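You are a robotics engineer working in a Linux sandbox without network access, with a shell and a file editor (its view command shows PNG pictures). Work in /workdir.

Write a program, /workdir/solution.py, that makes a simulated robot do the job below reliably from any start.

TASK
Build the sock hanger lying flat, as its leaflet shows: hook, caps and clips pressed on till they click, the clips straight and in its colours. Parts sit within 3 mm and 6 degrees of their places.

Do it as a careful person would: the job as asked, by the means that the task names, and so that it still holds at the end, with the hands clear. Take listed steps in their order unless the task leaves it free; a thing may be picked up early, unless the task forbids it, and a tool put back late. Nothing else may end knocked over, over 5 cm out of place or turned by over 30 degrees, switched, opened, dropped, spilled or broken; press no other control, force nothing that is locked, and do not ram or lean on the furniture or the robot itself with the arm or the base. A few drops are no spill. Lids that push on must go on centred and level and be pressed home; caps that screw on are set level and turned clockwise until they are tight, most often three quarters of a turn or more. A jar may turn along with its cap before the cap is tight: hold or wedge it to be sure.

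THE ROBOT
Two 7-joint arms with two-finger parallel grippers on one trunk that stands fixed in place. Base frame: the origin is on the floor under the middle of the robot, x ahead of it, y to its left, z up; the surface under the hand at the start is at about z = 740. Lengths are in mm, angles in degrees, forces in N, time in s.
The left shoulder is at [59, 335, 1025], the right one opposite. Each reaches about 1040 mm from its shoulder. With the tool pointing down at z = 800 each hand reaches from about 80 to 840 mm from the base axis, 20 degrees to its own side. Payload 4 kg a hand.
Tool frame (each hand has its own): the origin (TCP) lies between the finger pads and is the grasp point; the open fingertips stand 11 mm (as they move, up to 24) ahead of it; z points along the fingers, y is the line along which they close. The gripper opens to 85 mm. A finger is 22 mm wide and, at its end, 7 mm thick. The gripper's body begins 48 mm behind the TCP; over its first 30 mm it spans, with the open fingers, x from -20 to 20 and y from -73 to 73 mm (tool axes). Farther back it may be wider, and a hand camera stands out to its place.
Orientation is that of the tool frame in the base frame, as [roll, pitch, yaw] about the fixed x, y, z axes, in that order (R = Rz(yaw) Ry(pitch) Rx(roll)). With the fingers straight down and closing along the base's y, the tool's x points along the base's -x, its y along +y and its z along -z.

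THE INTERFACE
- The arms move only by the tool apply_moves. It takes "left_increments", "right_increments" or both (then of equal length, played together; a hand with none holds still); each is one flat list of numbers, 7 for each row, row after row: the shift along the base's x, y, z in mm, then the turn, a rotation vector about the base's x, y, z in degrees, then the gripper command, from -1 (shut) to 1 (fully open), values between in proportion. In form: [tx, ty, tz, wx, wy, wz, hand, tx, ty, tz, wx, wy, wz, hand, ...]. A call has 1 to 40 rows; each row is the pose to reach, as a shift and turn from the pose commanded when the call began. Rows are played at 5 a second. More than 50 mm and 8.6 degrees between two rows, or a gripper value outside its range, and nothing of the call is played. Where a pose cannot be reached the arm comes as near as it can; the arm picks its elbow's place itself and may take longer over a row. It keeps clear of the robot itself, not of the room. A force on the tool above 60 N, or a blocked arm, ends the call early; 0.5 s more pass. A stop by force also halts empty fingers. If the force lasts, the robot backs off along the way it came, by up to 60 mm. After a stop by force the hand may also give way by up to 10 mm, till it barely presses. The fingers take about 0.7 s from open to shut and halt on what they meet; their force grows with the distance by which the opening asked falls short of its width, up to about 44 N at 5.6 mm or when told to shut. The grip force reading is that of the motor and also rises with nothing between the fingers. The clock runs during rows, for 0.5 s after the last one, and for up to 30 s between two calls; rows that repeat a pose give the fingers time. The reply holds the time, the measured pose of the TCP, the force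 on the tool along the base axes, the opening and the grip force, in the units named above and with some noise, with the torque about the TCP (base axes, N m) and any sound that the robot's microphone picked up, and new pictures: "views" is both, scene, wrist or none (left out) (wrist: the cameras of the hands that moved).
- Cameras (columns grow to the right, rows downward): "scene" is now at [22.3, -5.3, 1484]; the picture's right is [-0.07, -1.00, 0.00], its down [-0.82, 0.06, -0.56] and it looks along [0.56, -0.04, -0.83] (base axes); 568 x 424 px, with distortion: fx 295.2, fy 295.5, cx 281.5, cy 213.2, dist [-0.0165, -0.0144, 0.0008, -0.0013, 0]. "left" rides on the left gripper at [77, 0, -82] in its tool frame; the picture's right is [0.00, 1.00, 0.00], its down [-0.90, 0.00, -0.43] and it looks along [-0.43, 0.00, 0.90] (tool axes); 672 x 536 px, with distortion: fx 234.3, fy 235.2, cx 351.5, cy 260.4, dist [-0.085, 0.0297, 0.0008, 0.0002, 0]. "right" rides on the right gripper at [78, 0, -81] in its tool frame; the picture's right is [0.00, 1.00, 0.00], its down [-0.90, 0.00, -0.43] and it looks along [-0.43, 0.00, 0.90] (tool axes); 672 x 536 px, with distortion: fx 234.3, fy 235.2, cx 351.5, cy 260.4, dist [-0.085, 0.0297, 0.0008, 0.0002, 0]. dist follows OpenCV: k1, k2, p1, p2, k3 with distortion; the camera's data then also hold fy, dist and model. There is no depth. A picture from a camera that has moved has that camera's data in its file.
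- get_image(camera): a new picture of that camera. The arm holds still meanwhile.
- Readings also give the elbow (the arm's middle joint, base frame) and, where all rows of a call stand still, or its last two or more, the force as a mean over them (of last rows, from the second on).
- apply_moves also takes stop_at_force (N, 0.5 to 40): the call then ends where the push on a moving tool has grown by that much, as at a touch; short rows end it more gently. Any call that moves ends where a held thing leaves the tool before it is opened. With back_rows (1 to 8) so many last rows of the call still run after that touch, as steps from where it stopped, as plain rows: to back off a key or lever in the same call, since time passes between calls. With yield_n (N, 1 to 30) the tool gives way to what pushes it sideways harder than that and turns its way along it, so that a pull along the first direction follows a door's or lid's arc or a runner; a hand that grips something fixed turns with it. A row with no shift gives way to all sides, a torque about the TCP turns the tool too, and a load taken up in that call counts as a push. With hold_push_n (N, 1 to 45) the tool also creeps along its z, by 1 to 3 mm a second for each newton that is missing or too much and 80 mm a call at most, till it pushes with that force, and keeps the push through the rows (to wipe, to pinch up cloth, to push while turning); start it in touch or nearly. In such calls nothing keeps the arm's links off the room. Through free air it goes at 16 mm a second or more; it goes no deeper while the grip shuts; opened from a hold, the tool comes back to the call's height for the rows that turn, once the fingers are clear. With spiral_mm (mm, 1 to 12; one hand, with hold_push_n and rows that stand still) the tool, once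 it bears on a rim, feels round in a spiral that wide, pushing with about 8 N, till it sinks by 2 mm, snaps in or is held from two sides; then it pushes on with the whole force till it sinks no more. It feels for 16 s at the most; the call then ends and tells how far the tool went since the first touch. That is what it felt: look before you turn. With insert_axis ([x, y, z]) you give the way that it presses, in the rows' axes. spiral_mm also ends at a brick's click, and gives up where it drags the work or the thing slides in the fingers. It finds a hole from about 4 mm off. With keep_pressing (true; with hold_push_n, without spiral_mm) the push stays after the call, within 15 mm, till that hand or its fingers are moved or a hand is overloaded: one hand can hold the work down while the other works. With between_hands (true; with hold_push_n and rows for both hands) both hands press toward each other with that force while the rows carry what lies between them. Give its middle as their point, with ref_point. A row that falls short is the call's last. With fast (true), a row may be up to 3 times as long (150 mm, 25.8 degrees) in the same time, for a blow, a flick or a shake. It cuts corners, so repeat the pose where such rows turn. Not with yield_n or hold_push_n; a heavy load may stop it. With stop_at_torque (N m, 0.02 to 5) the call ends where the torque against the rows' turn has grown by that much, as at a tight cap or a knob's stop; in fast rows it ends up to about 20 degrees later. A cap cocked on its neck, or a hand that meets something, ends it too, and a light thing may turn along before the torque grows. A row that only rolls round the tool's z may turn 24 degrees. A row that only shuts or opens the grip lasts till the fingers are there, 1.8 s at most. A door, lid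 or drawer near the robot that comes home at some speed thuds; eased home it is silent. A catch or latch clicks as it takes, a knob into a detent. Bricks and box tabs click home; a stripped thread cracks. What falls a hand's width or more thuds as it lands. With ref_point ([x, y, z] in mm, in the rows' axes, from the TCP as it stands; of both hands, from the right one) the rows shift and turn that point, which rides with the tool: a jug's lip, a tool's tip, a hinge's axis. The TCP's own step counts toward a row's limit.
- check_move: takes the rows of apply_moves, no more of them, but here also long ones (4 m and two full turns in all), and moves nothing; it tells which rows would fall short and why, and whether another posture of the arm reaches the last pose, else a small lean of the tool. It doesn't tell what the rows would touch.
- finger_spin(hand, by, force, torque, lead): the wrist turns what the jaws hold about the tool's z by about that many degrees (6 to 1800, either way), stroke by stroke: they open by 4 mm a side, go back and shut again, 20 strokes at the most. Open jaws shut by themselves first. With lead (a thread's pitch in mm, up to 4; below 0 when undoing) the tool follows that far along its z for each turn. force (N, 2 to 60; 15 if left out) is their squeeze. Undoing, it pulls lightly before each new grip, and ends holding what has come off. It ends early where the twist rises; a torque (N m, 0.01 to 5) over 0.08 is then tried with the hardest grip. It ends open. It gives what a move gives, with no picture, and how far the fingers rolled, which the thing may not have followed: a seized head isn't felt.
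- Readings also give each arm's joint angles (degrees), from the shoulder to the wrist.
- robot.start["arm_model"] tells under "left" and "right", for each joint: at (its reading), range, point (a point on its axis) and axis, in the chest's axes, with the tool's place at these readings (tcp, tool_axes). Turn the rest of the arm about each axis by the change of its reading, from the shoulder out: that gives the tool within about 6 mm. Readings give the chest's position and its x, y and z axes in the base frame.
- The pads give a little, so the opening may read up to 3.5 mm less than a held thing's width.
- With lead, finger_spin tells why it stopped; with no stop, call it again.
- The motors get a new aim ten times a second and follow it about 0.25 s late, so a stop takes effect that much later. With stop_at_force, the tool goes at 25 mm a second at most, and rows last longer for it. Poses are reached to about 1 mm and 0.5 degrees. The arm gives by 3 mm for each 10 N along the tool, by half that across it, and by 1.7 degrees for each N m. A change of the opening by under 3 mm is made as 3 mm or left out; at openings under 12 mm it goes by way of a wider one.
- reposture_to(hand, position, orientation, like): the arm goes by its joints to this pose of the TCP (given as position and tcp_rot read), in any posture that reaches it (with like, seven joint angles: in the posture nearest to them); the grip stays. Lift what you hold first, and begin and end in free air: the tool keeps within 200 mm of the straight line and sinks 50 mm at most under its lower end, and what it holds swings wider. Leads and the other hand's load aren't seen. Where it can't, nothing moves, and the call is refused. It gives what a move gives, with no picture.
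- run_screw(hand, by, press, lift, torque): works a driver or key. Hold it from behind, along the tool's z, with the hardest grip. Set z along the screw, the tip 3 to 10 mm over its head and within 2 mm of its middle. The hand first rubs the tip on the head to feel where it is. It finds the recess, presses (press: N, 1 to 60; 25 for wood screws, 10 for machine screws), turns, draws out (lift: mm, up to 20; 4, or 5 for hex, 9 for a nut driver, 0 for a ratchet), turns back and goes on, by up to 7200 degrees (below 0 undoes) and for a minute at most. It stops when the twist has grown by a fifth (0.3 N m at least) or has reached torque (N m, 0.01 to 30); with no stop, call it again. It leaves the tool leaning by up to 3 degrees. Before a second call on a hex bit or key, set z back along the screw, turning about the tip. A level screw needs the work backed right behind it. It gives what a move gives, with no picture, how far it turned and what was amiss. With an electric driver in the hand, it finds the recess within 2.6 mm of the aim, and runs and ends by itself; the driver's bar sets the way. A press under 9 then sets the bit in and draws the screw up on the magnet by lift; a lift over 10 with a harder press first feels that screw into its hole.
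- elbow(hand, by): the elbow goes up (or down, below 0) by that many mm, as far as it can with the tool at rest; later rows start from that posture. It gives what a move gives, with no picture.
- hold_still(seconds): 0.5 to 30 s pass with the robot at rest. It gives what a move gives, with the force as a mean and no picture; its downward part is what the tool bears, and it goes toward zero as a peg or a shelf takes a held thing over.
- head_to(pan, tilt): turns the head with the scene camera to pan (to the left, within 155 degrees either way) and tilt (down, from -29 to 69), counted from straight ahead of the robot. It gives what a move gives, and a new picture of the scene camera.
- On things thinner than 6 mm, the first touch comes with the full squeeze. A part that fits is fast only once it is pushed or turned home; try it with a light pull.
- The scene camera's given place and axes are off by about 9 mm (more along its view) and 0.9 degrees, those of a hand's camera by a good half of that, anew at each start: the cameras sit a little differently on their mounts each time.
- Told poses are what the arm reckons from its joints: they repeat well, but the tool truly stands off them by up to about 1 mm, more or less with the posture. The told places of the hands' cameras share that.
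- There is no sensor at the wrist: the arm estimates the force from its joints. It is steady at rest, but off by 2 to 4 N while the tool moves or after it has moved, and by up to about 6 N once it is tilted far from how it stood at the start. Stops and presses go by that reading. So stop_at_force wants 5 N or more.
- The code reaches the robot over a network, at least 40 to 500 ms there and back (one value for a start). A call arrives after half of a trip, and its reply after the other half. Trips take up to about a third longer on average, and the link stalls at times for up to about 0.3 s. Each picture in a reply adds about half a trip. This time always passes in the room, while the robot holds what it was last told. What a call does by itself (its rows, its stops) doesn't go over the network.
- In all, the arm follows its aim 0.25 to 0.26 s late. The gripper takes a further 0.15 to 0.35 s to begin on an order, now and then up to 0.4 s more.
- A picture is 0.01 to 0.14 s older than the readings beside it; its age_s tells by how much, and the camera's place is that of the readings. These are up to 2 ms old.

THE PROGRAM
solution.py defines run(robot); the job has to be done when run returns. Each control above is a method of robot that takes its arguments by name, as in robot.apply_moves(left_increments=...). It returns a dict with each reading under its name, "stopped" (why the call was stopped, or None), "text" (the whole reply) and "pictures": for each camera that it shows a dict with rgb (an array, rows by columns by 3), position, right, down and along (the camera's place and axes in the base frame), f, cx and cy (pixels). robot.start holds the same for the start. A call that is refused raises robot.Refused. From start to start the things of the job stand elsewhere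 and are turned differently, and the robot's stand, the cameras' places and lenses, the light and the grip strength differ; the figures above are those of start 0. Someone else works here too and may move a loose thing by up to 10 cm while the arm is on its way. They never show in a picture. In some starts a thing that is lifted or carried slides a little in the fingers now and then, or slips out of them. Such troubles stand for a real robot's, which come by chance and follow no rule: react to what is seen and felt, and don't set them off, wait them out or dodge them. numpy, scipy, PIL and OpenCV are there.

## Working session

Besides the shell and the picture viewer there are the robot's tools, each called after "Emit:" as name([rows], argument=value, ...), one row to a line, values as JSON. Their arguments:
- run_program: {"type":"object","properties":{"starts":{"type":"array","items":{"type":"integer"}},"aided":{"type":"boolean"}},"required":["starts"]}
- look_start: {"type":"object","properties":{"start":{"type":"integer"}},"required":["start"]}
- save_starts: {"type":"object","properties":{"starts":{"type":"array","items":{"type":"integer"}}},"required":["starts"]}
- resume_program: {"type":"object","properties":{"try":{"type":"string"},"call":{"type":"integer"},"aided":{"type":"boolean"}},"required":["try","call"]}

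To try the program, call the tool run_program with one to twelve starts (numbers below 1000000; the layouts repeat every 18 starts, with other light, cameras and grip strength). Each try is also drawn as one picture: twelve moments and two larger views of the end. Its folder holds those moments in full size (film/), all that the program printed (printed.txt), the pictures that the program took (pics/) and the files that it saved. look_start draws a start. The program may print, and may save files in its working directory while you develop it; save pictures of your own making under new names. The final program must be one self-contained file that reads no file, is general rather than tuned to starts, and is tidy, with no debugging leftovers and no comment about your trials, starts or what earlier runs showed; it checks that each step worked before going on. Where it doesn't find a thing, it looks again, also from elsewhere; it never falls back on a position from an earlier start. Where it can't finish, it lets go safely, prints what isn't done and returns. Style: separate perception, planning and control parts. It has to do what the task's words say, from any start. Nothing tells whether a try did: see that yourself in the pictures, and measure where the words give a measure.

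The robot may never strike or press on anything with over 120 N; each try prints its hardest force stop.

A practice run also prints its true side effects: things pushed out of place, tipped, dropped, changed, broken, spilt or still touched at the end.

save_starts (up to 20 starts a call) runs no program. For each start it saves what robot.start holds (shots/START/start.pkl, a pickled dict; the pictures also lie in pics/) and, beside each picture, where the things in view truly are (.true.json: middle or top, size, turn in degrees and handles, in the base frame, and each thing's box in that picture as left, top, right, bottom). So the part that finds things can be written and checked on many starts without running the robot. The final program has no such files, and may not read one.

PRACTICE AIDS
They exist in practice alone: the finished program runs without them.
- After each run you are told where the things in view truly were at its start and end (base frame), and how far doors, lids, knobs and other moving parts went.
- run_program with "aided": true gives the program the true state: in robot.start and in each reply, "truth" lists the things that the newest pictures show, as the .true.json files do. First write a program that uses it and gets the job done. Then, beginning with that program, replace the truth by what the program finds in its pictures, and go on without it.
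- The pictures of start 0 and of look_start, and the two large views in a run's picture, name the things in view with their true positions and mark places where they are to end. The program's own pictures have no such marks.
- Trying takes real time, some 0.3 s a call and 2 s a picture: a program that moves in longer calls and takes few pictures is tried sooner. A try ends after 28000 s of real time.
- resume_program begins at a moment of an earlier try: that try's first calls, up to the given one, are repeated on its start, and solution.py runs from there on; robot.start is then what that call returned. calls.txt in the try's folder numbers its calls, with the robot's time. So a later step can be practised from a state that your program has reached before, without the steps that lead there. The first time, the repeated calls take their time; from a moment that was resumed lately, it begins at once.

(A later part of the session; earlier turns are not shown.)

Emit:
run_program(starts=[0,3,4,5,6,9], aided=true)

```text
start 0: the program ran to its end; ended at 4401 s after 2616 calls; force stops 0; side effects: none; picture: runs/019_start0/film.png
truly, at the start (base frame, mm): white hanger frame middle [515.0, -15.0, 760.0], turned -90.0 degrees; teal hanger bar middle [329.0, -15.0, 760.0], turned -90.0 degrees; grey hanger link middle [610.0, 408.0, 755.0], turned -35.0 degrees; grey hanger link middle [555.0, -405.0, 755.0], turned -90.0 degrees; teal hanger hook middle [631.0, -113.0, 756.0], turned -53.0 degrees; black press cap middle [505.0, 447.0, 746.0], turned 147.0 degrees; black press cap middle [661.0, 118.0, 746.0], turned -161.0 degrees; black press cap middle [606.0, -205.0, 755.0], turned 31.0 degrees; black press cap middle [738.0, -378.0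, 746.0], turned 84.0 degrees; red hanger clip middle [416.0, 39.0, 756.0], turned 10.0 degrees; yellow hanger clip middle [262.0, -233.0, 749.0], turned -78.0 degrees; blue hanger clip middle [425.0, 160.0, 756.0], turned -135.0 degrees; blue hanger clip middle [387.0, -307.0, 756.0], turned 175.0 degrees; yellow hanger clip middle [490.0, -242.0, 756.0], turned -25.0 degrees; red hanger clip middle [430.0, 360.0, 756.0], turned -90.0 degrees; blue hanger clip middle [301.0, -347.0, 756.0], turned 85.0 degrees
truly, at the end (base frame, mm): white hanger frame middle [524.0, -20.0, 760.0], turned -90.0 degrees; teal hanger bar middle [408.0, -12.0, 761.0], turned -90.0 degrees; grey hanger link middle [450.0, 134.0, 766.0], turned -94.0 degrees; grey hanger link middle [451.0, -166.0, 766.0], turned -94.0 degrees; teal hanger hook middle [582.0, -18.0, 756.0], turned -87.0 degrees; black press cap middle [402.0, 138.0, 770.0], turned 23.0 degrees; black press cap middle [498.0, 130.0, 770.0], turned -78.0 degrees; black press cap middle [499.0, -170.0, 770.0], turned 61.0 degrees; black press cap middle [404.0, -162.0, 770.0], turned 84.0 degrees; red hanger clip middle [369.0, -82.0, 756.0], turned -90.0 degrees; yellow hanger clip middle [579.0, 413.0, 758.0], turned 178.0 degrees; blue hanger clip middle [464.0, 3.0, 756.0], turned -89.0 degrees; blue hanger clip middle [370.0, -128.0, 756.0], turned -90.0 degrees; yellow hanger clip middle [465.0, -89.0, 756.0], turned -90.0 degrees; red hanger clip middle [465.0, -135.0, 756.0], turned -89.0 degrees; blue hanger clip middle [369.0, 103.0, 756.0], turned -90.0 degrees
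Stopped: the job makes no headway
Not done: the bar's clip 3

start 3: the program ran to its end; ended at 4235 s after 2262 calls; force stops 1, the hardest at 68 N; side effects: none; picture: runs/019_start3/film.png
truly, at the start (base frame, mm): white hanger frame middle [666.0, 85.0, 760.0], turned -90.0 degrees; teal hanger bar middle [488.0, 124.0, 760.0], turned -89.0 degrees; grey hanger link middle [763.0, 501.0, 755.0], turned 147.0 degrees; grey hanger link middle [850.0, -178.0, 746.0], turned -66.0 degrees; teal hanger hook middle [725.0, -259.0, 756.0], turned -23.0 degrees; black press cap middle [807.0, 179.0, 746.0], turned -172.0 degrees; black press cap middle [730.0, 288.0, 755.0], turned 8.0 degrees; black press cap middle [663.0, -229.0, 755.0], turned -169.0 degrees; black press cap middle [808.0, -357.0, 746.0], turned -81.0 degrees; red hanger clip middle [457.0, 415.0, 756.0], turned -1.0 degrees; yellow hanger clip middle [546.0, 152.0, 756.0], turned 158.0 degrees; blue hanger clip middle [636.0, 312.0, 756.0], turned 123.0 degrees; blue hanger clip middle [498.0, -137.0, 756.0], turned -77.0 degrees; yellow hanger clip middle [441.0, -331.0, 756.0], turned -133.0 degrees; red hanger clip middle [580.0, 460.0, 756.0], turned -90.0 degrees; blue hanger clip middle [493.0, -77.0, 756.0], turned 106.0 degrees
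truly, at the end (base frame, mm): white hanger frame middle [673.0, 83.0, 760.0], turned -90.0 degrees; teal hanger bar middle [556.0, 85.0, 761.0], turned -90.0 degrees; grey hanger link middle [599.0, 234.0, 766.0], turned 89.0 degrees; grey hanger link middle [599.0, -66.0, 766.0], turned -91.0 degrees; teal hanger hook middle [730.0, 84.0, 756.0], turned -88.0 degrees; black press cap middle [552.0, 235.0, 770.0], turned -170.0 degrees; black press cap middle [647.0, 233.0, 770.0], turned 11.0 degrees; black press cap middle [647.0, -67.0, 770.0], turned -168.0 degrees; black press cap middle [552.0, -65.0, 770.0], turned -12.0 degrees; red hanger clip middle [613.0, -32.0, 756.0], turned -90.0 degrees; yellow hanger clip middle [613.0, 14.0, 756.0], turned -90.0 degrees; blue hanger clip middle [518.0, 200.0, 756.0], turned -90.0 degrees; blue hanger clip middle [613.0, 60.0, 756.0], turned -90.0 degrees; yellow hanger clip middle [512.0, 65.0, 765.0], turned 89.0 degrees; red hanger clip middle [518.0, 154.0, 756.0], turned -90.0 degrees; blue hanger clip middle [613.0, 107.0, 756.0], turned -91.0 degrees
Trouble: the right arm was stopped: stopped in row 15 (right hand): the held thing left the tool; the commanded pose is now the measured one
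Trouble: the right arm was stopped: stopped in row 9 (right hand): the held thing left the tool; the commanded pose is now the measured one
Trouble: the left arm was stopped: stopped in row 2 (left hand): the held thing left the tool; the commanded pose is now the measured one
Trouble: the left arm was stopped: stopped in row 6 (left hand): the held thing left the tool; the commanded pose is now the measured one
Trouble: the left arm was stopped: stopped in row 3 (left hand): the held thing left the tool; the commanded pose is now the measured one
Trouble: the left arm was stopped: stopped in row 3 (left hand): the held thing left the tool; the commanded pose is now the measured one
Trouble: the bar's clip 3 didn't click
Trouble: the left arm was stopped: stopped in row 6 (left hand): the held thing left the tool; the commanded pose is now the measured one
Trouble: the bar's clip 4 didn't click
Trouble: the bar's clip 4 didn't click
Trouble: the fingers have no room at the bar's clip 4
Trouble: the bar's clip 3 didn't click
Trouble: the pin for the bar's clip 4 wasn't found
Stopped: too much went wrong
Not done: the bar's clip 3, the bar's clip 4

start 4: the program ran to its end; ended at 3732 s after 1891 calls; force stops 0; side effects: none; picture: runs/019_start4/film.png
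truly, at the start (base frame, mm): white hanger frame middle [617.0, -57.0, 760.0], turned -89.0 degrees; teal hanger bar middle [411.0, -45.0, 760.0], turned -104.0 degrees; grey hanger link middle [772.0, 266.0, 751.0], turned 69.0 degrees; grey hanger link middle [774.0, -408.0, 751.0], turned 144.0 degrees; teal hanger hook middle [648.0, -283.0, 756.0], turned -125.0 degrees; black press cap middle [672.0, 319.0, 755.0], turned -108.0 degrees; black press cap middle [691.0, 192.0, 755.0], turned 61.0 degrees; black press cap middle [759.0, -277.0, 746.0], turned 106.0 degrees; black press cap middle [696.0, -352.0, 755.0], turned 34.0 degrees; red hanger clip middle [527.0, 382.0, 756.0], turned -48.0 degrees; yellow hanger clip middle [521.0, -217.0, 756.0], turned 23.0 degrees; blue hanger clip middle [500.0, 279.0, 756.0], turned -92.0 degrees; blue hanger clip middle [545.0, -318.0, 756.0], turned 101.0 degrees; yellow hanger clip middle [417.0, -256.0, 756.0], turned -81.0 degrees; red hanger clip middle [522.0, 315.0, 756.0], turned -89.0 degrees; blue hanger clip middle [565.0, -460.0, 756.0], turned -30.0 degrees
truly, at the end (base frame, mm): white hanger frame middle [627.0, -55.0, 760.0], turned -88.0 degrees; teal hanger bar middle [509.0, -58.0, 761.0], turned -88.0 degrees; grey hanger link middle [549.0, 94.0, 766.0], turned 91.0 degrees; grey hanger link middle [557.0, -207.0, 766.0], turned 91.0 degrees; teal hanger hook middle [685.0, -54.0, 756.0], turned -89.0 degrees; black press cap middle [501.0, 92.0, 770.0], turned -103.0 degrees; black press cap middle [598.0, 94.0, 770.0], turned 62.0 degrees; black press cap middle [509.0, -208.0, 770.0], turned -131.0 degrees; black press cap middle [606.0, -206.0, 770.0], turned 39.0 degrees; red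 hanger clip middle [473.0, -128.0, 756.0], turned -88.0 degrees; yellow hanger clip middle [570.0, -126.0, 756.0], turned -88.0 degrees; blue hanger clip middle [468.0, 56.0, 756.0], turned -88.0 degrees; blue hanger clip middle [568.0, -80.0, 756.0], turned -89.0 degrees; yellow hanger clip middle [471.0, -82.0, 756.0], turned -89.0 degrees; red hanger clip middle [469.0, 10.0, 756.0], turned -88.0 degrees; blue hanger clip middle [567.0, -34.0, 756.0], turned -89.0 degrees
Trouble: the fingers missed the yellow clip
Trouble: the fingers have no room at the frame's clip 5
Trouble: the fingers met something at the blue clip
Trouble: the left arm was stopped: stopped in row 6 (left hand): the held thing left the tool; the commanded pose is now the measured one
Trouble: the fingers met something at the blue clip
Trouble: the right arm was stopped: stopped in row 6 (right hand): the held thing left the tool; the commanded pose is now the measured one
Trouble: the right arm was stopped: stopped in row 6 (right hand): the held thing left the tool; the commanded pose is now the measured one
Trouble: the right arm was stopped: stopped in row 9 (right hand): the held thing left the tool; the commanded pose is now the measured one
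The sock hanger is built.

start 5: the program ran to its end; ended at 5409 s after 3131 calls; force stops 0; side effects: none; picture: runs/019_start5/film.png
truly, at the start (base frame, mm): white hanger frame middle [715.0, -65.0, 760.0], turned -90.0 degrees; teal hanger bar middle [529.0, -65.0, 760.0], turned -90.0 degrees; grey hanger link middle [728.0, 356.0, 755.0], turned 84.0 degrees; grey hanger link middle [854.0, -494.0, 748.0], turned 1.0 degrees; teal hanger hook middle [765.0, -315.0, 756.0], turned -90.0 degrees; black press cap middle [817.0, 60.0, 755.0], turned -173.0 degrees; black press cap middle [857.0, 241.0, 746.0], turned 101.0 degrees; black press cap middle [858.0, -234.0, 746.0], turned 110.0 degrees; black press cap middle [730.0, -390.0, 755.0], turned -90.0 degrees; red hanger clip middle [618.0, 107.0, 756.0], turned -180.0 degrees; yellow hanger clip middle [642.0, -464.0, 756.0], turned -74.0 degrees; blue hanger clip middle [559.0, 304.0, 756.0], turned -9.0 degrees; blue hanger clip middle [663.0, -318.0, 756.0], turned -98.0 degrees; yellow hanger clip middle [531.0, -510.0, 756.0], turned -178.0 degrees; red hanger clip middle [694.0, 285.0, 756.0], turned -60.0 degrees; blue hanger clip middle [514.0, -323.0, 756.0], turned -48.0 degrees
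truly, at the end (base frame, mm): white hanger frame middle [731.0, -67.0, 760.0], turned -86.0 degrees; teal hanger bar middle [604.0, -69.0, 761.0], turned -89.0 degrees; grey hanger link middle [646.0, 81.0, 766.0], turned 90.0 degrees; grey hanger link middle [668.0, -222.0, 757.0], turned 94.0 degrees; teal hanger hook middle [788.0, -62.0, 756.0], turned -84.0 degrees; black press cap middle [695.0, 81.0, 770.0], turned -166.0 degrees; black press cap middle [598.0, 80.0, 770.0], turned 103.0 degrees; black press cap middle [716.0, -218.0, 770.0], turned 111.0 degrees; black press cap middle [601.0, -219.0, 770.0], turned -88.0 degrees; red hanger clip middle [663.0, 44.0, 756.0], turned -86.0 degrees; yellow hanger clip middle [566.0, -93.0, 756.0], turned -89.0 degrees; blue hanger clip middle [564.0, 45.0, 756.0], turned -89.0 degrees; blue hanger clip middle [673.0, -94.0, 756.0], turned -86.0 degrees; yellow hanger clip middle [531.0, -510.0, 756.0], turned -178.0 degrees; red hanger clip middle [565.0, -1.0, 756.0], turned -89.0 degrees; blue hanger clip middle [670.0, -49.0, 756.0], turned -85.0 degrees
Trouble: the fingers missed the grey link
Trouble: the right arm was stopped: stopped in row 4 (right hand): the held thing left the tool; the commanded pose is now the measured one
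Trouble: the fingers missed the grey link
Trouble: the right arm was stopped: stopped in row 4 (right hand): the held thing left the tool; the commanded pose is now the measured one
Trouble: the pin for the right link wasn't found
Trouble: the part for the right link is held badly
Trouble: the right link doesn't lie on its pins
Trouble: the pin for the bar's right cap wasn't found
Trouble: the pin for the bar's right cap wasn't found
Stopped: the job makes no headway
Not done: the bar's clip 3, the bar's clip 5

start 6: the program ran to its end; ended at 1137 s after 645 calls; force stops 0; side effects: none; picture: runs/019_start6/film.png
truly, at the start (base frame, mm): white hanger frame middle [715.0, -65.0, 760.0], turned -90.0 degrees; teal hanger bar middle [459.0, -10.0, 753.0], turned -91.0 degrees; grey hanger link middle [751.0, 179.0, 755.0], turned -156.0 degrees; grey hanger link middle [783.0, -471.0, 755.0], turned 34.0 degrees; teal hanger hook middle [808.0, -151.0, 756.0], turned 31.0 degrees; black press cap middle [842.0, -46.0, 748.0], turned -92.0 degrees; black press cap middle [742.0, 387.0, 746.0], turned 175.0 degrees; black press cap middle [746.0, -394.0, 755.0], turned -37.0 degrees; black press cap middle [712.0, -257.0, 755.0], turned -26.0 degrees; red hanger clip middle [601.0, 39.0, 756.0], turned 86.0 degrees; yellow hanger clip middle [506.0, -283.0, 756.0], turned 85.0 degrees; blue hanger clip middle [540.0, 378.0, 756.0], turned 1.0 degrees; blue hanger clip middle [648.0, -396.0, 756.0], turned -88.0 degrees; yellow hanger clip middle [615.0, -489.0, 756.0], turned 129.0 degrees; red hanger clip middle [627.0, 94.0, 756.0], turned 93.0 degrees; blue hanger clip middle [594.0, -300.0, 756.0], turned -15.0 degrees
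truly, at the end (base frame, mm): white hanger frame middle [726.0, -71.0, 760.0], turned -89.0 degrees; teal hanger bar middle [608.0, -75.0, 761.0], turned -89.0 degrees; grey hanger link middle [649.0, 77.0, 766.0], turned -88.0 degrees; grey hanger link middle [655.0, -223.0, 766.0], turned 91.0 degrees; teal hanger hook middle [784.0, -68.0, 756.0], turned -87.0 degrees; black press cap middle [601.0, 75.0, 770.0], turned -103.0 degrees; black press cap middle [697.0, 79.0, 770.0], turned 86.0 degrees; black press cap middle [606.0, -225.0, 770.0], turned -37.0 degrees; black press cap middle [704.0, -221.0, 770.0], turned -25.0 degrees; red hanger clip middle [669.0, -187.0, 756.0], turned -89.0 degrees; yellow hanger clip middle [668.0, -140.0, 756.0], turned -89.0 degrees; blue hanger clip middle [667.0, -95.0, 756.0], turned -88.0 degrees; blue hanger clip middle [568.0, 39.0, 756.0], turned -88.0 degrees; yellow hanger clip middle [569.0, -52.0, 756.0], turned -89.0 degrees; red hanger clip middle [571.0, -145.0, 756.0], turned -89.0 degrees; blue hanger clip middle [572.0, -190.0, 756.0], turned -89.0 degrees
Trouble: the left arm was stopped: stopped in row 9 (left hand): the held thing left the tool; the commanded pose is now the measured one
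Trouble: the left arm was stopped: stopped in row 6 (left hand): the held thing left the tool; the commanded pose is now the measured one
Trouble: the right arm was stopped: stopped in row 3 (right hand): the held thing left the tool; the commanded pose is now the measured one
The sock hanger is built.

start 9: the program ran to its end; ended at 1297 s after 651 calls; force stops 0; side effects: none; picture: runs/019_start9/film.png
truly, at the start (base frame, mm): white hanger frame middle [616.0, 35.0, 760.0], turned -90.0 degrees; teal hanger bar middle [357.0, 76.0, 751.0], turned 94.0 degrees; grey hanger link middle [610.0, 417.0, 755.0], turned 48.0 degrees; grey hanger link middle [738.0, -342.0, 753.0], turned -169.0 degrees; teal hanger hook middle [716.0, -49.0, 756.0], turned 163.0 degrees; black press cap middle [753.0, 235.0, 746.0], turned -172.0 degrees; black press cap middle [698.0, 182.0, 755.0], turned 29.0 degrees; black press cap middle [650.0, -192.0, 755.0], turned 168.0 degrees; black press cap middle [707.0, -167.0, 755.0], turned 118.0 degrees; red hanger clip middle [428.0, 398.0, 756.0], turned -78.0 degrees; yellow hanger clip middle [480.0, 44.0, 756.0], turned 140.0 degrees; blue hanger clip middle [414.0, 289.0, 756.0], turned -46.0 degrees; blue hanger clip middle [427.0, -239.0, 756.0], turned -166.0 degrees; yellow hanger clip middle [433.0, -337.0, 756.0], turned -71.0 degrees; red hanger clip middle [520.0, 128.0, 756.0], turned 112.0 degrees; blue hanger clip middle [510.0, -83.0, 756.0], turned -27.0 degrees
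truly, at the end (base frame, mm): white hanger frame middle [628.0, 37.0, 760.0], turned -90.0 degrees; teal hanger bar middle [511.0, 35.0, 761.0], turned -90.0 degrees; grey hanger link middle [554.0, 185.0, 766.0], turned 91.0 degrees; grey hanger link middle [555.0, -114.0, 766.0], turned -90.0 degrees; teal hanger hook middle [686.0, 36.0, 756.0], turned -91.0 degrees; black press cap middle [506.0, 185.0, 770.0], turned -169.0 degrees; black press cap middle [602.0, 187.0, 770.0], turned -2.0 degrees; black press cap middle [603.0, -113.0, 770.0], turned 168.0 degrees; black press cap middle [506.0, -115.0, 770.0], turned 117.0 degrees; red hanger clip middle [569.0, -78.0, 756.0], turned -90.0 degrees; yellow hanger clip middle [472.0, 12.0, 756.0], turned -90.0 degrees; blue hanger clip middle [569.0, 59.0, 756.0], turned -90.0 degrees; blue hanger clip middle [472.0, 150.0, 756.0], turned -90.0 degrees; yellow hanger clip middle [472.0, 58.0, 756.0], turned -90.0 degrees; red hanger clip middle [472.0, -34.0, 756.0], turned -90.0 degrees; blue hanger clip middle [472.0, -80.0, 756.0], turned -90.0 degrees
Trouble: the right arm was stopped: stopped in row 6 (right hand): the held thing left the tool; the commanded pose is now the measured one
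The sock hanger is built.
```

```bash
cd /workdir && W=230 ./lg 019_start0 g "TROUBLE|INSPECTED|> straighten|> press_with|END|< next_plan" | head -70
```

```text
99:< next_plan Plan(right G(red clip r0 [409.0 72.0 h99.5] s0.88 tool[412.7 49.8 776.8 y-80.5 p8.0 r-0.0] w18.0 o44.0) -> [610.0 -255.3 h0.0]) (0.2s)
106:< next_plan Plan(right G(red clip r0 [409.7 72.3 h99.6] s0.80 tool[413.5 50.1 776.8 y-80.4 p8.0 r-0.0] w18.0 o44.0) -> [610.0 -255.3 h0.0]) (0.2s)
125:< next_plan Plan(right G(yellow clip r0 [390.6 -46.4 h-170.4] s0.78 tool[412.8 -42.6 776.8 y9.6 p8.0 r-0.0] w18.0 o44.0) -> [610.1 -315.3 h0.0]) (0.2s)
133:< next_plan Plan(right G(yellow clip r0 [390.1 -46.0 h-170.6] s0.67 tool[412.3 -42.3 776.8 y9.4 p8.0 r-0.0] w18.0 o44.0) -> [610.1 -315.3 h0.0]) (0.2s)
152:< next_plan Plan(right G(blue clip r0 [448.1 136.1 h-44.7] s0.82 tool[430.0 154.0 776.8 y-44.7 p8.0 r-0.0] w18.0 o44.0) -> [465.8 188.7 h0.0]) (0.2s)
160:< next_plan Plan(right G(blue clip r0 [448.8 135.9 h-44.6] s0.89 tool[430.6 153.8 776.8 y-44.6 p8.0 r-0.0] w18.0 o44.0) -> [465.8 188.7 h0.0]) (0.2s)
176:< next_plan Plan(right G(white frame r0 [563.2 -27.4 h6.7] s0.00 tool[565.6 -47.8 776.8 y-83.3 p8.0 r-0.0] w18.0 o44.0) -> [489.9 -15.3 h0.0]) (0.1s)
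185:< next_plan Plan(right G(white frame r0 [563.3 -27.6 h6.8] s0.00 tool[565.7 -48.0 776.8 y-83.2 p8.0 r-0.0] w18.0 o44.0) -> [489.9 -15.3 h0.0]) (0.1s)
209:< next_plan Plan(right G(teal hook r0 [602.5 -135.2 755.8 h38.6 t13.3] s0.87 tool[603.4 -136.7 786.6 y38.6 p8.0 r-0.0] w15.2 o41.2) -> [535.8 140.7 h0.0]) (0.3s)
216:< next_plan Plan(right G(teal hook r0 [602.0 -134.4 755.8 h37.7 t13.3] s0.80 tool[602.8 -135.9 786.6 y37.7 p8.0 r-0.0] w15.2 o41.2) -> [535.8 140.7 h0.0]) (0.2s)
232:< next_plan Plan(right G(teal hook r0 [535.0 141.3 h0.2] s0.80 tool[532.7 141.3 782.4 y0.2 p12.0 r-0.0] w15.0 o31.0) -> <the hook>) (0.0s)
239:< next_plan Plan(right G(teal hook r0 [536.3 140.9 h1.7] s0.84 tool[534.0 140.8 782.4 y1.7 p12.0 r-0.0] w15.0 o31.0) -> <the hook>) (0.0s)
258: > press_with_fingertips <the hook>
277:< next_plan Plan(right G(teal bar r0 [324.0 -13.9 h0.1] s0.90 tool[328.5 -12.5 776.4 y-89.9 p8.0 r-0.0] w27.0 o53.0) -> [393.2 -17.2 h-0.0]) (0.1s)
284:< next_plan Plan(right G(teal bar r0 [324.7 -14.7 h-0.0] s0.95 tool[329.2 -16.1 776.4 y90.0 p8.0 r-0.0] w27.0 o53.0) -> [393.2 -17.2 h-0.0]) (0.1s)
307:< next_plan Plan(right G(grey link r0 [554.6 -405.2 h0.3] s0.83 tool[553.9 -405.2 776.5 y0.3 p4.0 r-0.0] w12.0 o28.0) -> <the right link>) (0.1s)
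314:< next_plan Plan(right G(grey link r0 [554.8 -404.9 h-0.3] s0.79 tool[554.1 -404.9 776.5 y-0.3 p4.0 r-0.0] w12.0 o28.0) -> <the right link>) (0.0s)
346:< next_plan Plan(left G(grey link r0 [610.6 410.0 h55.0] s0.83 tool[609.7 408.8 776.8 y55.0 p8.0 r-0.0] w12.0 o38.0) -> [567.6 380.7 h-30.0]) (0.3s)
354:< next_plan Plan(left G(grey link r0 [610.2 407.7 h55.2] s0.74 tool[609.3 406.5 776.8 y55.2 p8.0 r-0.0] w12.0 o38.0) -> [567.6 380.7 h-30.0]) (0.3s)
370:< next_plan Plan(left G(grey link r0 [568.8 380.6 h-29.8] s0.74 tool[568.1 381.0 776.5 y-29.8 p4.0 r-0.0] w12.0 o28.0) -> <the left link>) (0.1s)
377:< next_plan Plan(left G(grey link r0 [567.9 380.8 h151.2] s0.81 tool[567.3 381.2 776.5 y-28.8 p4.0 r-0.0] w12.0 o28.0) -> <the left link>) (0.0s)
409:< next_plan Plan(left G(black cap r0 [605.3 -205.9 h0.0] s0.98 tool[603.4 -204.8 777.1 y-30.0 p12.0 r-0.0] w16.0 o32.0) -> <the frame's right cap>) (0.1s)
416:< next_plan Plan(left G(black cap r0 [605.6 -205.0 h0.0] s0.97 tool[603.6 -203.8 777.1 y-30.0 p12.0 r-0.0] w16.0 o32.0) -> <the frame's right cap>) (0.0s)
444:< next_plan Plan(right G(black cap r0 [739.4 -378.5 740.3 h0.0] s0.99 tool[738.7 -378.5 767.0 y-0.0 p4.0 r-0.0] w16.0 o32.0) -> <the bar's right cap>) (0.2s)
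452:< next_plan Plan(right G(black cap r0 [738.1 -378.3 740.3 h0.0] s0.97 tool[737.4 -378.3 767.0 y-0.0 p4.0 r-0.0] w16.0 o32.0) -> <the bar's right cap>) (0.0s)
480:< next_plan Plan(left G(black cap r2 [661.1 117.8 752.3 h0.0 t180.0] s0.99 tool[651.3 112.2 767.3 y30.0 p50.0 r-0.0] w16.0 o42.0) -> [562.8 113.8 762.1 h30.0 t104.0]) (0.4s)
488:< next_plan Plan(left G(black cap r2 [660.8 117.8 752.3 h0.0 t180.0] s0.93 tool[651.0 112.1 767.3 y30.0 p50.0 r-0.0] w16.0 o42.0) -> [562.8 113.8 762.1 h30.0 t104.0]) (0.3s)
509:< next_plan Plan(left G(black cap r1 [562.1 113.7 757.3 h30.1 t90.0] s0.93 tool[571.9 119.4 778.4 y30.1 p-26.0 r-0.0] w16.0 o42.0) -> [591.1 115.5 758.2 h60.0 t14.0]) (0.3s)
517:< next_plan Plan(left G(black cap r1 [556.4 109.4 757.3 h26.1 t90.0] s0.90 tool[566.5 114.3 778.4 y26.1 p-26.0 r-0.0] w16.0 o42.0) -> [591.1 115.5 758.2 h60.0 t14.0]) (0.2s)
536:< next_plan Plan(left G(black cap r0 [591.6 116.4 h60.0] s0.90 tool[589.3 116.4 777.1 y-0.0 p12.0 r-0.0] w16.0 o32.0) -> <the frame's left cap>) (0.0s)
543:< next_plan Plan(left G(black cap r0 [594.8 119.1 h0.0] s0.97 tool[592.5 119.1 777.1 y-0.0 p12.0 r-0.0] w16.0 o32.0) -> <the frame's left cap>) (0.0s)
571:< next_plan Plan(left G(black cap r2 [505.5 446.4 752.3 h0.0 t180.0] s0.94 tool[505.5 435.1 767.3 y90.0 p50.0 r-0.0] w16.0 o42.0) -> [588.7 399.7 762.1 h60.0 t104.0]) (0.4s)
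578:< next_plan Plan(left G(black cap r2 [505.2 446.2 752.3 h0.0 t180.0] s0.79 tool[505.2 434.9 767.3 y90.0 p50.0 r-0.0] w16.0 o42.0) -> [588.7 399.7 762.1 h60.0 t104.0]) (0.3s)
598:< next_plan Plan(left G(black cap r1 [588.4 399.9 757.3 h60.0 t90.0] s0.79 tool[594.0 409.6 778.4 y60.0 p-26.0 r-0.0] w16.0 o42.0) -> [602.9 319.5 758.2 h60.0 t14.0]) (0.3s)
606:< next_plan Plan(left G(black cap r1 [588.1 392.8 757.3 h64.1 t90.0] s0.90 tool[593.0 402.9 778.4 y64.1 p-26.0 r-0.0] w16.0 o42.0) -> [602.9 319.5 758.2 h60.0 t14.0]) (0.3s)
624:< next_plan Plan(left G(black cap r0 [604.1 320.6 h60.1] s0.90 tool[603.4 320.6 776.0 y0.1 p4.0 r-0.0] w16.0 o32.0) -> <the bar's left cap>) (0.1s)
632:< next_plan Plan(left G(black cap r0 [600.3 313.3 h0.0] s0.98 tool[599.6 313.3 776.0 y-0.0 p4.0 r-0.0] w16.0 o32.0) -> <the bar's left cap>) (0.0s)
660:< next_plan Plan(left G(blue clip r0 [465.8 189.1 h0.2] s0.87 tool[442.4 189.0 776.7 y0.2 p4.0 r-0.0] w18.6 o34.6) -> <the frame's clip 3>) (0.1s)
667:< next_plan Plan(left G(blue clip r0 [466.0 188.7 h0.1] s0.84 tool[442.7 188.7 776.7 y0.1 p4.0 r-0.0] w18.6 o34.6) -> <the frame's clip 3>) (0.0s)
696:< next_plan Plan(left G(red clip r0 [461.8 255.0 h-66.6] s0.84 tool[451.3 279.3 777.7 y-66.6 p12.0 r-0.0] w18.6 o34.6) -> <the frame's clip 1>) (0.1s)
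703:< next_plan Plan(left G(red clip r0 [461.8 254.8 h-66.6] s0.81 tool[451.3 279.0 777.7 y-66.6 p12.0 r-0.0] w18.6 o34.6) -> <the frame's clip 1>) (0.0s)
731:< next_plan Plan(left G(yellow clip r0 [279.5 208.8 h167.7] s0.79 tool[305.3 203.1 777.7 y167.7 p12.0 r-0.0] w18.6 o34.6) -> <the frame's clip 2>) (0.1s)
741:< next_plan Plan(left G(yellow clip r0 [279.8 209.1 h168.2] s0.73 tool[305.7 203.7 777.7 y168.2 p12.0 r-0.0] w18.6 o34.6) -> <the frame's clip 2>) (0.1s)
772:< next_plan Plan(left G(blue clip r0 [273.9 382.0 h160.7] s0.73 tool[298.8 373.3 777.7 y160.7 p12.0 r-0.0] w18.6 o34.6) -> <the frame's clip 4>) (0.1s)
781:< next_plan Plan(left G(blue clip r0 [276.1 380.6 h160.4] s0.83 tool[301.0 371.7 777.7 y160.4 p12.0 r-0.0] w18.6 o34.6) -> <the frame's clip 4>) (0.0s)
809:< next_plan Plan(left G(red clip r0 [463.8 360.2 h0.3] s0.91 tool[440.5 360.1 776.7 y0.3 p4.0 r-0.0] w18.6 o34.6) -> <the frame's clip 6>) (0.1s)
816:< next_plan Plan(left G(red clip r0 [463.9 359.7 h-0.1] s0.76 tool[440.6 359.7 776.7 y-0.1 p4.0 r-0.0] w18.6 o34.6) -> <the frame's clip 6>) (0.0s)
844:< next_plan Plan(right G(yellow clip r0 [504.1 -212.3 h65.2] s0.82 tool[493.0 -236.3 777.7 y65.2 p12.0 r-0.0] w18.6 o34.6) -> <the frame's clip 5>) (0.1s)
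852:< next_plan Plan(right G(yellow clip r0 [504.3 -211.0 h65.1] s0.72 tool[493.1 -235.0 777.7 y65.1 p12.0 r-0.0] w18.6 o34.6) -> <the frame's clip 5>) (0.0s)
880:< next_plan Plan(right G(blue clip r0 [383.2 -341.0 h-94.8] s0.70 tool[385.1 -317.8 776.7 y-94.8 p4.0 r-0.0] w18.6 o34.6) -> <the bar's clip 6>) (0.1s)
889:< next_plan Plan(right G(blue clip r0 [383.9 -341.0 h-94.8] s0.87 tool[385.9 -317.8 776.7 y-94.8 p4.0 r-0.0] w18.6 o34.6) -> <the bar's clip 6>) (0.0s)
917:< next_plan Plan(right G(red clip r0 [610.5 -255.7 h0.6] s0.84 tool[587.2 -255.9 776.7 y0.6 p4.0 r-0.0] w18.6 o34.6) -> <the bar's clip 5>) (0.1s)
924:< next_plan Plan(right G(red clip r0 [609.8 -255.6 h0.4] s0.81 tool[586.5 -255.8 776.7 y0.4 p4.0 r-0.0] w18.6 o34.6) -> <the bar's clip 5>) (0.0s)
952:< next_plan Plan(right G(yellow clip r0 [610.1 -315.9 h-0.1] s0.84 tool[583.7 -315.8 777.7 y-0.1 p12.0 r-0.0] w18.6 o34.6) -> <the bar's clip 4>) (0.1s)
959:< next_plan Plan(right G(yellow clip r0 [609.8 -315.5 h0.0] s0.78 tool[583.4 -315.6 777.7 y0.0 p12.0 r-0.0] w18.6 o34.6) -> <the bar's clip 4>) (0.0s)
987:< next_plan Plan(right G(blue clip r0 [265.8 -344.2 h174.6] s0.85 tool[292.1 -346.7 777.7 y174.6 p12.0 r-0.0] w18.6 o34.6) -> <the bar's clip 1>) (0.1s)
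996:< next_plan Plan(right G(blue clip r0 [267.0 -344.3 h174.7] s0.86 tool[293.4 -346.8 777.7 y174.7 p12.0 r-0.0] w18.6 o34.6) -> <the bar's clip 1>) (0.0s)
1028:< next_plan Plan(right G(red clip r0 [470.2 -439.3 h-48.8] s0.83 tool[454.8 -421.7 776.7 y-48.8 p4.0 r-0.0] w18.6 o34.6) -> <the bar's clip 2>) (0.1s)
1035:< next_plan Plan(right G(red clip r0 [469.8 -439.2 h-48.8] s0.79 tool[454.4 -421.7 776.7 y-48.8 p4.0 r-0.0] w18.6 o34.6) -> <the bar's clip 2>) (0.0s)
1064:< next_plan Plan(left G(yellow clip r2 [261.5 -198.4 h102.3 t90.0] s0.93 tool[259.8 -223.3 773.2 y102.3 p0.0 r-0.0] w14.0 o40.0) -> [303.6 -277.8 760.3 h-120.0 t35.0]) (0.3s)
1074:< next_plan Plan(left G(yellow clip r2 [262.1 -198.4 h101.9 t90.0] s0.86 tool[260.2 -223.3 773.2 y101.9 p0.0 r-0.0] w14.0 o40.0) -> [303.6 -277.8 760.3 h-120.0 t35.0]) (0.2s)
1091:< next_plan Plan(right G(yellow clip r0 [306.6 -279.6 h-119.8] s0.86 tool[319.7 -256.7 777.7 y-119.8 p12.0 r-0.0] w18.6 o34.6) -> <the bar's clip 3>) (0.1s)
1099:< next_plan Plan(left G(yellow clip r2 [305.8 -280.8 758.6 h-120.9 t90.0] s0.79 tool[325.5 -261.5 783.1 y59.1 p-14.0 r-0.0] w14.0 o40.0) -> [597.8 160.7 760.9 h0.0 t35.0]) (0.5s)
1107:< next_plan Plan(left G(yellow clip r2 [305.6 -281.6 758.6 h-120.6 t90.0] s0.86 tool[325.2 -262.1 783.1 y59.4 p-14.0 r-0.0] w14.0 o40.0) -> [597.8 160.7 760.9 h0.0 t35.0]) (0.3s)
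1126:< next_plan Plan(left G(yellow clip r0 [597.5 164.4 h-0.2] s0.86 tool[571.0 164.4 777.7 y-0.2 p12.0 r-0.0] w18.6 o34.6) -> <the bar's clip 3>) (0.0s)
1135:< next_plan Plan(left G(yellow clip r2 [597.8 160.4 758.6 h-8.7 t90.0] s0.84 tool[575.2 171.0 781.1 y-8.7 p-0.0 r-0.0] w14.0 o40.0) -> [597.7 220.7 760.9 h0.0 t35.0]) (0.2s)
1151:< next_plan Plan(left G(yellow clip r0 [597.8 224.8 h0.1] s0.84 tool[571.4 224.7 777.7 y0.1 p12.0 r-0.0] w18.6 o34.6) -> <the bar's clip 3>) (0.0s)
1158:< next_plan Plan(left G(yellow clip r2 [600.5 223.1 758.6 h-0.7 t90.0] s0.87 tool[576.6 230.3 781.1 y-0.7 p0.0 r-0.0] w14.0 o40.0) -> [597.7 220.7 760.9 h0.0 t35.0]) (0.2s)
1174:< next_plan Plan(left G(yellow clip r0 [597.3 224.3 h0.0] s0.87 tool[570.9 224.3 777.7 y0.0 p12.0 r-0.0] w18.6 o34.6) -> <the bar's clip 3>) (0.0s)
1181:< next_plan Plan(left G(yellow clip r2 [599.2 220.4 758.6 h-2.8 t90.0] s0.86 tool[575.5 228.5 781.1 y-2.8 p-0.0 r-0.0] w14.0 o40.0) -> [597.7 220.7 760.9 h0.0 t35.0]) (0.2s)
```

View /workdir/runs/019_start0/film.png

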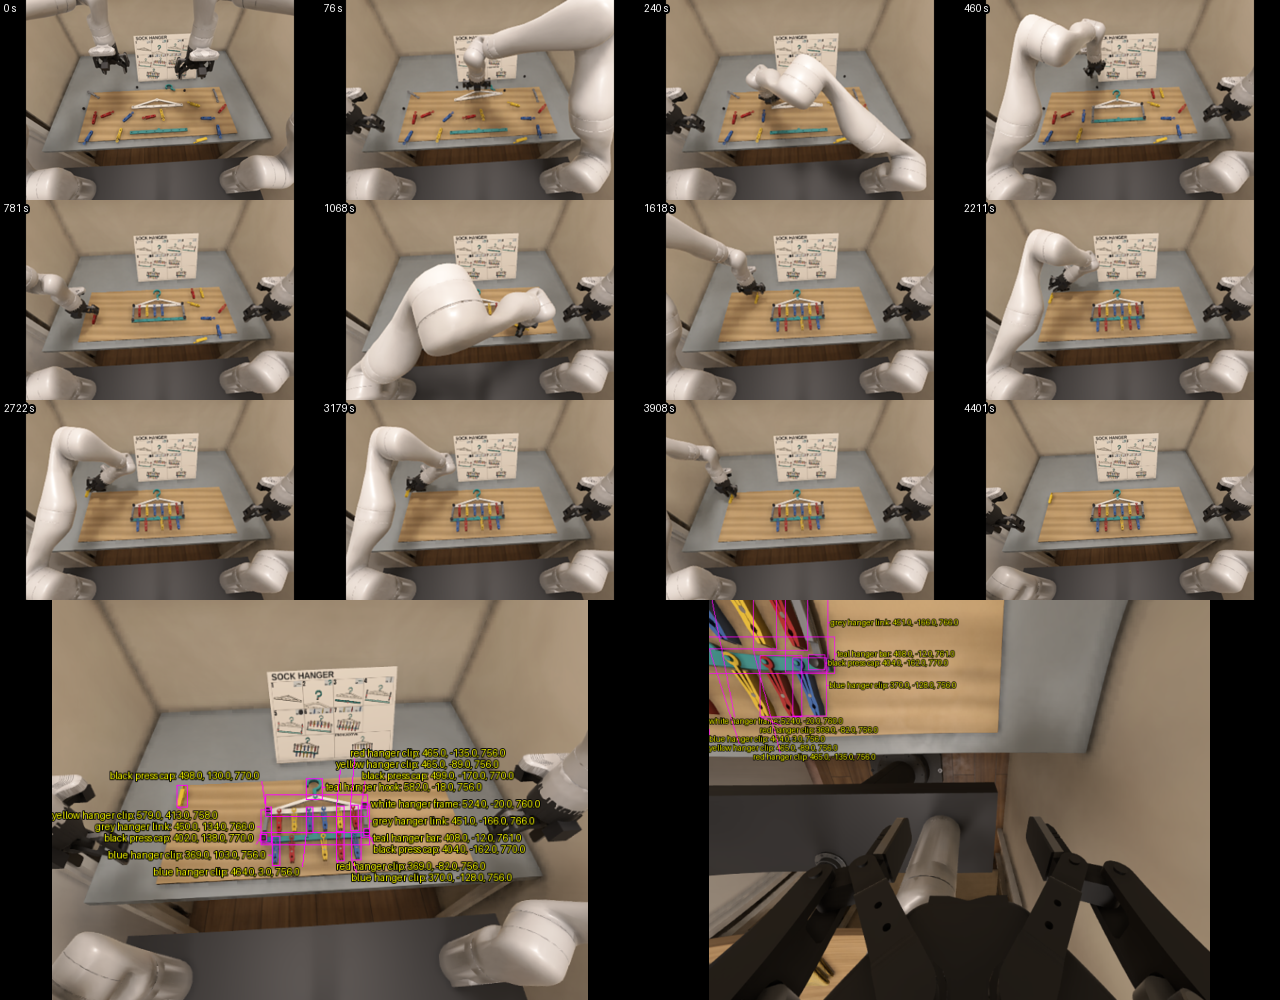

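```bash
cd /workdir && W=200 ./lg 019_start0 1074 1160; ls runs/019_start0/pics | wc -l; du -sh runs; df -h . | tail -1
```

```text
< next_plan Plan(left G(yellow clip r2 [262.1 -198.4 h101.9 t90.0] s0.86 tool[260.2 -223.3 773.2 y101.9 p0.0 r-0.0] w14.0 o40.0) -> [303.6 -277.8 760.3 h-120.0 t35.0]) (0.2s)
> pick G(yellow clip r2 [262.1 -198.4 h101.9 t90.0] s0.86 tool[260.2 -223.3 773.2 y101.9 p0.0 r-0.0] w14.0 o40.0)
 #575 1026s l 6 [259.7 -222.7 797.4 y102.1 p-0.0 r-0.0] F [-1. 2. -0.] w40.0
 #576 1028s l 8 [260.1 -223.1 772.8 y101.6 p0.1 r-0.0] F [-1. 1. 0.] w40.0 s8
 #577 1030s l 1 [260.1 -223.1 773.0 y101.6 p-0.0 r-0.0] F [-1. 1. 1.] w13.9
 #578 1032s l 7 [260.1 -223.0 824.1 y101.5 p-0.0 r-0.0] F [-1. -1. -1.] w13.9
> lay_down [303.6 -277.8 760.3 h-120.0 t35.0]
 #579 1036s l 14 [500.5 260.2 879.9 y0.2 p-0.1 r-0.2] F [-2. 0. 1.] w13.9
 #580 1041s l 23 [302.5 -249.7 838.9 y-120.5 p-0.2 r55.1] F [-2. 2. 1.] w13.9
 #581 picture 582_left
 held yellow clip r2 [303.3 -277.2 819.0 h-122.5 t34.8] s0.90 moved [-0.45 -0.01 -0.99] [ 0.11 0.64 -2.07]
 observe view582 [ 328.03 -243.43 766.01] 100 (0.0s)
 #582 1042s l 2 [301.9 -250.6 801.5 y-118.4 p-0.8 r55.2] F [-3. 3. 1.] w13.9
 #583 1044s l 7 [301.0 -250.5 779.5 y-118.5 p-1.4 r54.9] F [-3. 1. 4.] w13.9 s8
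 #584 1045s l 1 [301.0 -250.6 779.5 y-118.5 p-1.4 r54.9] F [-3. 1. 4.] w22.8
 #585 1047s l 9 [284.7 -242.9 838.7 y-118.5 p-1.4 r54.9] F [-1. 1. 1.] w22.8
< next_plan Plan(right G(yellow clip r0 [306.6 -279.6 h-119.8] s0.86 tool[319.7 -256.7 777.7 y-119.8 p12.0 r-0.0] w18.6 o34.6) -> <the bar's clip 3>) (0.1s)
#586 1053s l 23 [249.8 400.5 1000.6 y0.1 p0.2 r-0.1] F [-1. 2. 0.] w22.8
> look_at yellow clip r0 [306.6 -279.6 h-119.8] s0.86 -119.80
 #587 1057s r 18 [333.1 -234.0 839.0 y-119.7 p12.1 r0.0] F [-2. 0. 1.] w85.2
 #588 picture 589_right
 observe view589 [ 327.48 -243.17 756.34] 110 (0.2s)
 fresh yellow clip r2 [305.8 -280.8 758.6 h-120.9 t90.0] s0.79 moved [-0.82 -1.17 9.3 ]
< next_plan Plan(left G(yellow clip r2 [305.8 -280.8 758.6 h-120.9 t90.0] s0.79 tool[325.5 -261.5 783.1 y59.1 p-14.0 r-0.0] w14.0 o40.0) -> [597.8 160.7 760.9 h0.0 t35.0]) (0.5s)
#589 1062s r 18 [250.0 -400.4 999.6 y-0.0 p-0.2 r0.2] F [0. 2. 1.] w85.2
> look_at yellow clip r2 [305.8 -280.8 758.6 h-120.9 t90.0] s0.79 59.07
 #590 1068s l 16 [315.6 -232.0 837.2 y60.7 p0.4 r-16.6] F [-1. 3. 1.] w85.2
 #591 picture 592_left
 observe view592 [ 333.38 -248.36 758.64] 110 (0.2s)
 fresh yellow clip r2 [305.6 -281.6 758.6 h-120.6 t90.0] s0.86 moved [-0.19 -0.78 0. ]
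< next_plan Plan(left G(yellow clip r2 [305.6 -281.6 758.6 h-120.6 t90.0] s0.86 tool[325.2 -262.1 783.1 y59.4 p-14.0 r-0.0] w14.0 o40.0) -> [597.8 160.7 760.9 h0.0 t35.0]) (0.3s)
> pick G(yellow clip r2 [305.6 -281.6 758.6 h-120.6 t90.0] s0.86 tool[325.2 -262.1 783.1 y59.4 p-14.0 r-0.0] w14.0 o40.0)
 #592 1070s l 7 [325.6 -262.1 806.9 y59.5 p-14.2 r-0.0] F [-1. 1. 1.] w40.0
 #593 1072s l 7 [326.1 -262.1 783.1 y59.5 p-13.8 r0.2] F [-1. -1. 0.] w40.0 s8
 #594 1074s l 1 [326.1 -262.1 783.1 y59.5 p-13.8 r0.2] F [-1. -1. 0.] w13.6
 #595 1076s l 6 [325.2 -261.5 825.2 y59.5 p-13.7 r0.2] F [-3. -0. -2.] w13.6
> lay_down [597.8 160.7 760.9 h0.0 t35.0]
 #596 1079s l 14 [499.9 260.6 880.4 y0.1 p-0.0 r-0.0] F [-1. 1. 1.] w13.6
 #597 1081s l reposture_to [500.0 260.7 880.2 y0.1 p-0.0 r-0.0] F [-2. 1. 2.] w13.9
 #598 1087s l 27 [561.1 159.6 845.5 y-163.1 p-8.1 r-48.1] F [-2. 3. 2.] w13.9
 #599 1088s l 5 [570.6 144.5 840.1 y172.9 p-9.4 r-55.2] F [-1. 0. 2.] w13.9
 #600 picture 601_left
 held yellow clip r2 [598.5 161.1 820.3 h-2.2 t34.9] s0.97 moved [0.66 0.5 0.29] [ 0.08 -0.25 -2.3 ]
 observe view601 [555.77 164.71 766.62] 100 (0.0s)
 #601 1090s l 2 [571.1 143.2 802.7 y173.7 p-7.6 r-55.0] F [-5. 2. 0.] w13.9
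 #602 1092s l 7 [570.6 143.0 780.7 y173.7 p-7.6 r-55.0] F [-3. 3. 0.] w13.9 s8
 #603 1093s l 1 [570.7 143.0 780.7 y174.2 p-7.6 r-55.0] F [-2. 2. 1.] w22.8
 #604 1095s l 9 [567.0 125.8 839.2 y174.2 p-7.6 r-54.9] F [-2. 3. 2.] w22.8
< next_plan Plan(left G(yellow clip r0 [597.5 164.4 h-0.2] s0.86 tool[571.0 164.4 777.7 y-0.2 p12.0 r-0.0] w18.6 o34.6) -> <the bar's clip 3>) (0.0s)
> look_at yellow clip r0 [597.5 164.4 h-0.2] s0.86 -0.15
 #605 1102s l 27 [508.9 243.1 874.7 y-23.9 p-1.0 r-7.0] F [-1. 0. 0.] w85.2
 #606 1103s l 5 [499.9 260.0 880.5 y0.2 p0.1 r0.1] F [-2. -0. 0.] w85.2
 #607 1105s l 4 [544.7 163.6 838.8 y-0.4 p11.8 r-0.0] F [-3. 1. 1.] w85.2
 #608 picture 609_left
 observe view609 [555.47 164.47 756.34] 110 (0.2s)
 fresh yellow clip r2 [597.8 160.4 758.6 h-8.7 t90.0] s0.84 moved [ 0.36 -3.95 9.3 ]
< next_plan Plan(left G(yellow clip r2 [597.8 160.4 758.6 h-8.7 t90.0] s0.84 tool[575.2 171.0 781.1 y-8.7 p-0.0 r-0.0] w14.0 o40.0) -> [597.7 220.7 760.9 h0.0 t35.0]) (0.2s)
> pick G(yellow clip r2 [597.8 160.4 758.6 h-8.7 t90.0] s0.84 tool[575.2 171.0 781.1 y-8.7 p-0.0 r-0.0] w14.0 o40.0)
 #609 1107s l 7 [575.0 171.4 805.0 y-8.6 p0.0 r-0.1] F [-2. 0. 3.] w40.8
 #610 1109s l 7 [575.4 171.1 781.2 y-8.6 p0.0 r-0.1] F [-2. 1. 0.] w40.8 s8
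 #611 1111s l 1 [575.3 171.1 781.1 y-8.6 p0.0 r-0.1] F [-2. 1. 0.] w13.9
 #612 1112s l 6 [575.6 171.3 823.1 y-8.6 p0.0 r-0.1] F [-3. -0. -1.] w13.9
> lay_down [597.7 220.7 760.9 h0.0 t35.0]
 #613 1115s l 9 [573.6 206.3 838.7 y-0.1 p0.0 r55.0] F [0. 2. 1.] w13.9
 #614 picture 615_left
 held yellow clip r2 [597.7 220.4 820.0 h-2.5 t34.7] s0.84 moved [ 0.17 -0.21 -0.19] [ 0.18 0.28 -2.26]
 observe view615 [555.73 224.71 766.62] 100 (0.0s)
 #615 1116s l 2 [574.6 206.1 801.3 y1.6 p-1.3 r54.8] F [-3. 3. 1.] w13.6
 #616 1118s l 7 [574.7 205.8 779.6 y1.6 p-1.3 r54.8] F [-2. 1. 2.] w13.6 s8
 #617 1119s l 1 [574.6 205.8 779.6 y1.6 p-1.4 r54.8] F [-2. 1. 2.] w22.8
 #618 1122s l 9 [575.2 187.5 839.4 y1.6 p-1.3 r54.7] F [0. 3. 1.] w22.8
< next_plan Plan(left G(yellow clip r0 [597.8 224.8 h0.1] s0.84 tool[571.4 224.7 777.7 y0.1 p12.0 r-0.0] w18.6 o34.6) -> <the bar's clip 3>) (0.0s)
> look_at yellow clip r0 [597.8 224.8 h0.1] s0.84 0.13
 #619 1124s l 9 [545.1 225.0 839.0 y0.1 p12.2 r-0.0] F [-3. -0. -0.] w85.2
 #620 picture 621_left
 observe view621 [555.82 224.66 756.34] 110 (0.2s)
 fresh yellow clip r2 [600.5 223.1 758.6 h-0.7 t90.0] s0.87 moved [ 2.72 -1.7 9.3 ]
< next_plan Plan(left G(yellow clip r2 [600.5 223.1 758.6 h-0.7 t90.0] s0.87 tool[576.6 230.3 781.1 y-0.7 p0.0 r-0.0] w14.0 o40.0) -> [597.7 220.7 760.9 h0.0 t35.0]) (0.2s)
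> pick G(yellow clip r2 [600.5 223.1 758.6 h-0.7 t90.0] s0.87 tool[576.6 230.3 781.1 y-0.7 p0.0 r-0.0] w14.0 o40.0)
 #621 1127s l 6 [576.3 230.2 804.9 y-0.5 p0.0 r0.2] F [1. 2. 1.] w39.6
890
2.6G	runs
/dev/vda        252G  4.7G   77G   6% /
```

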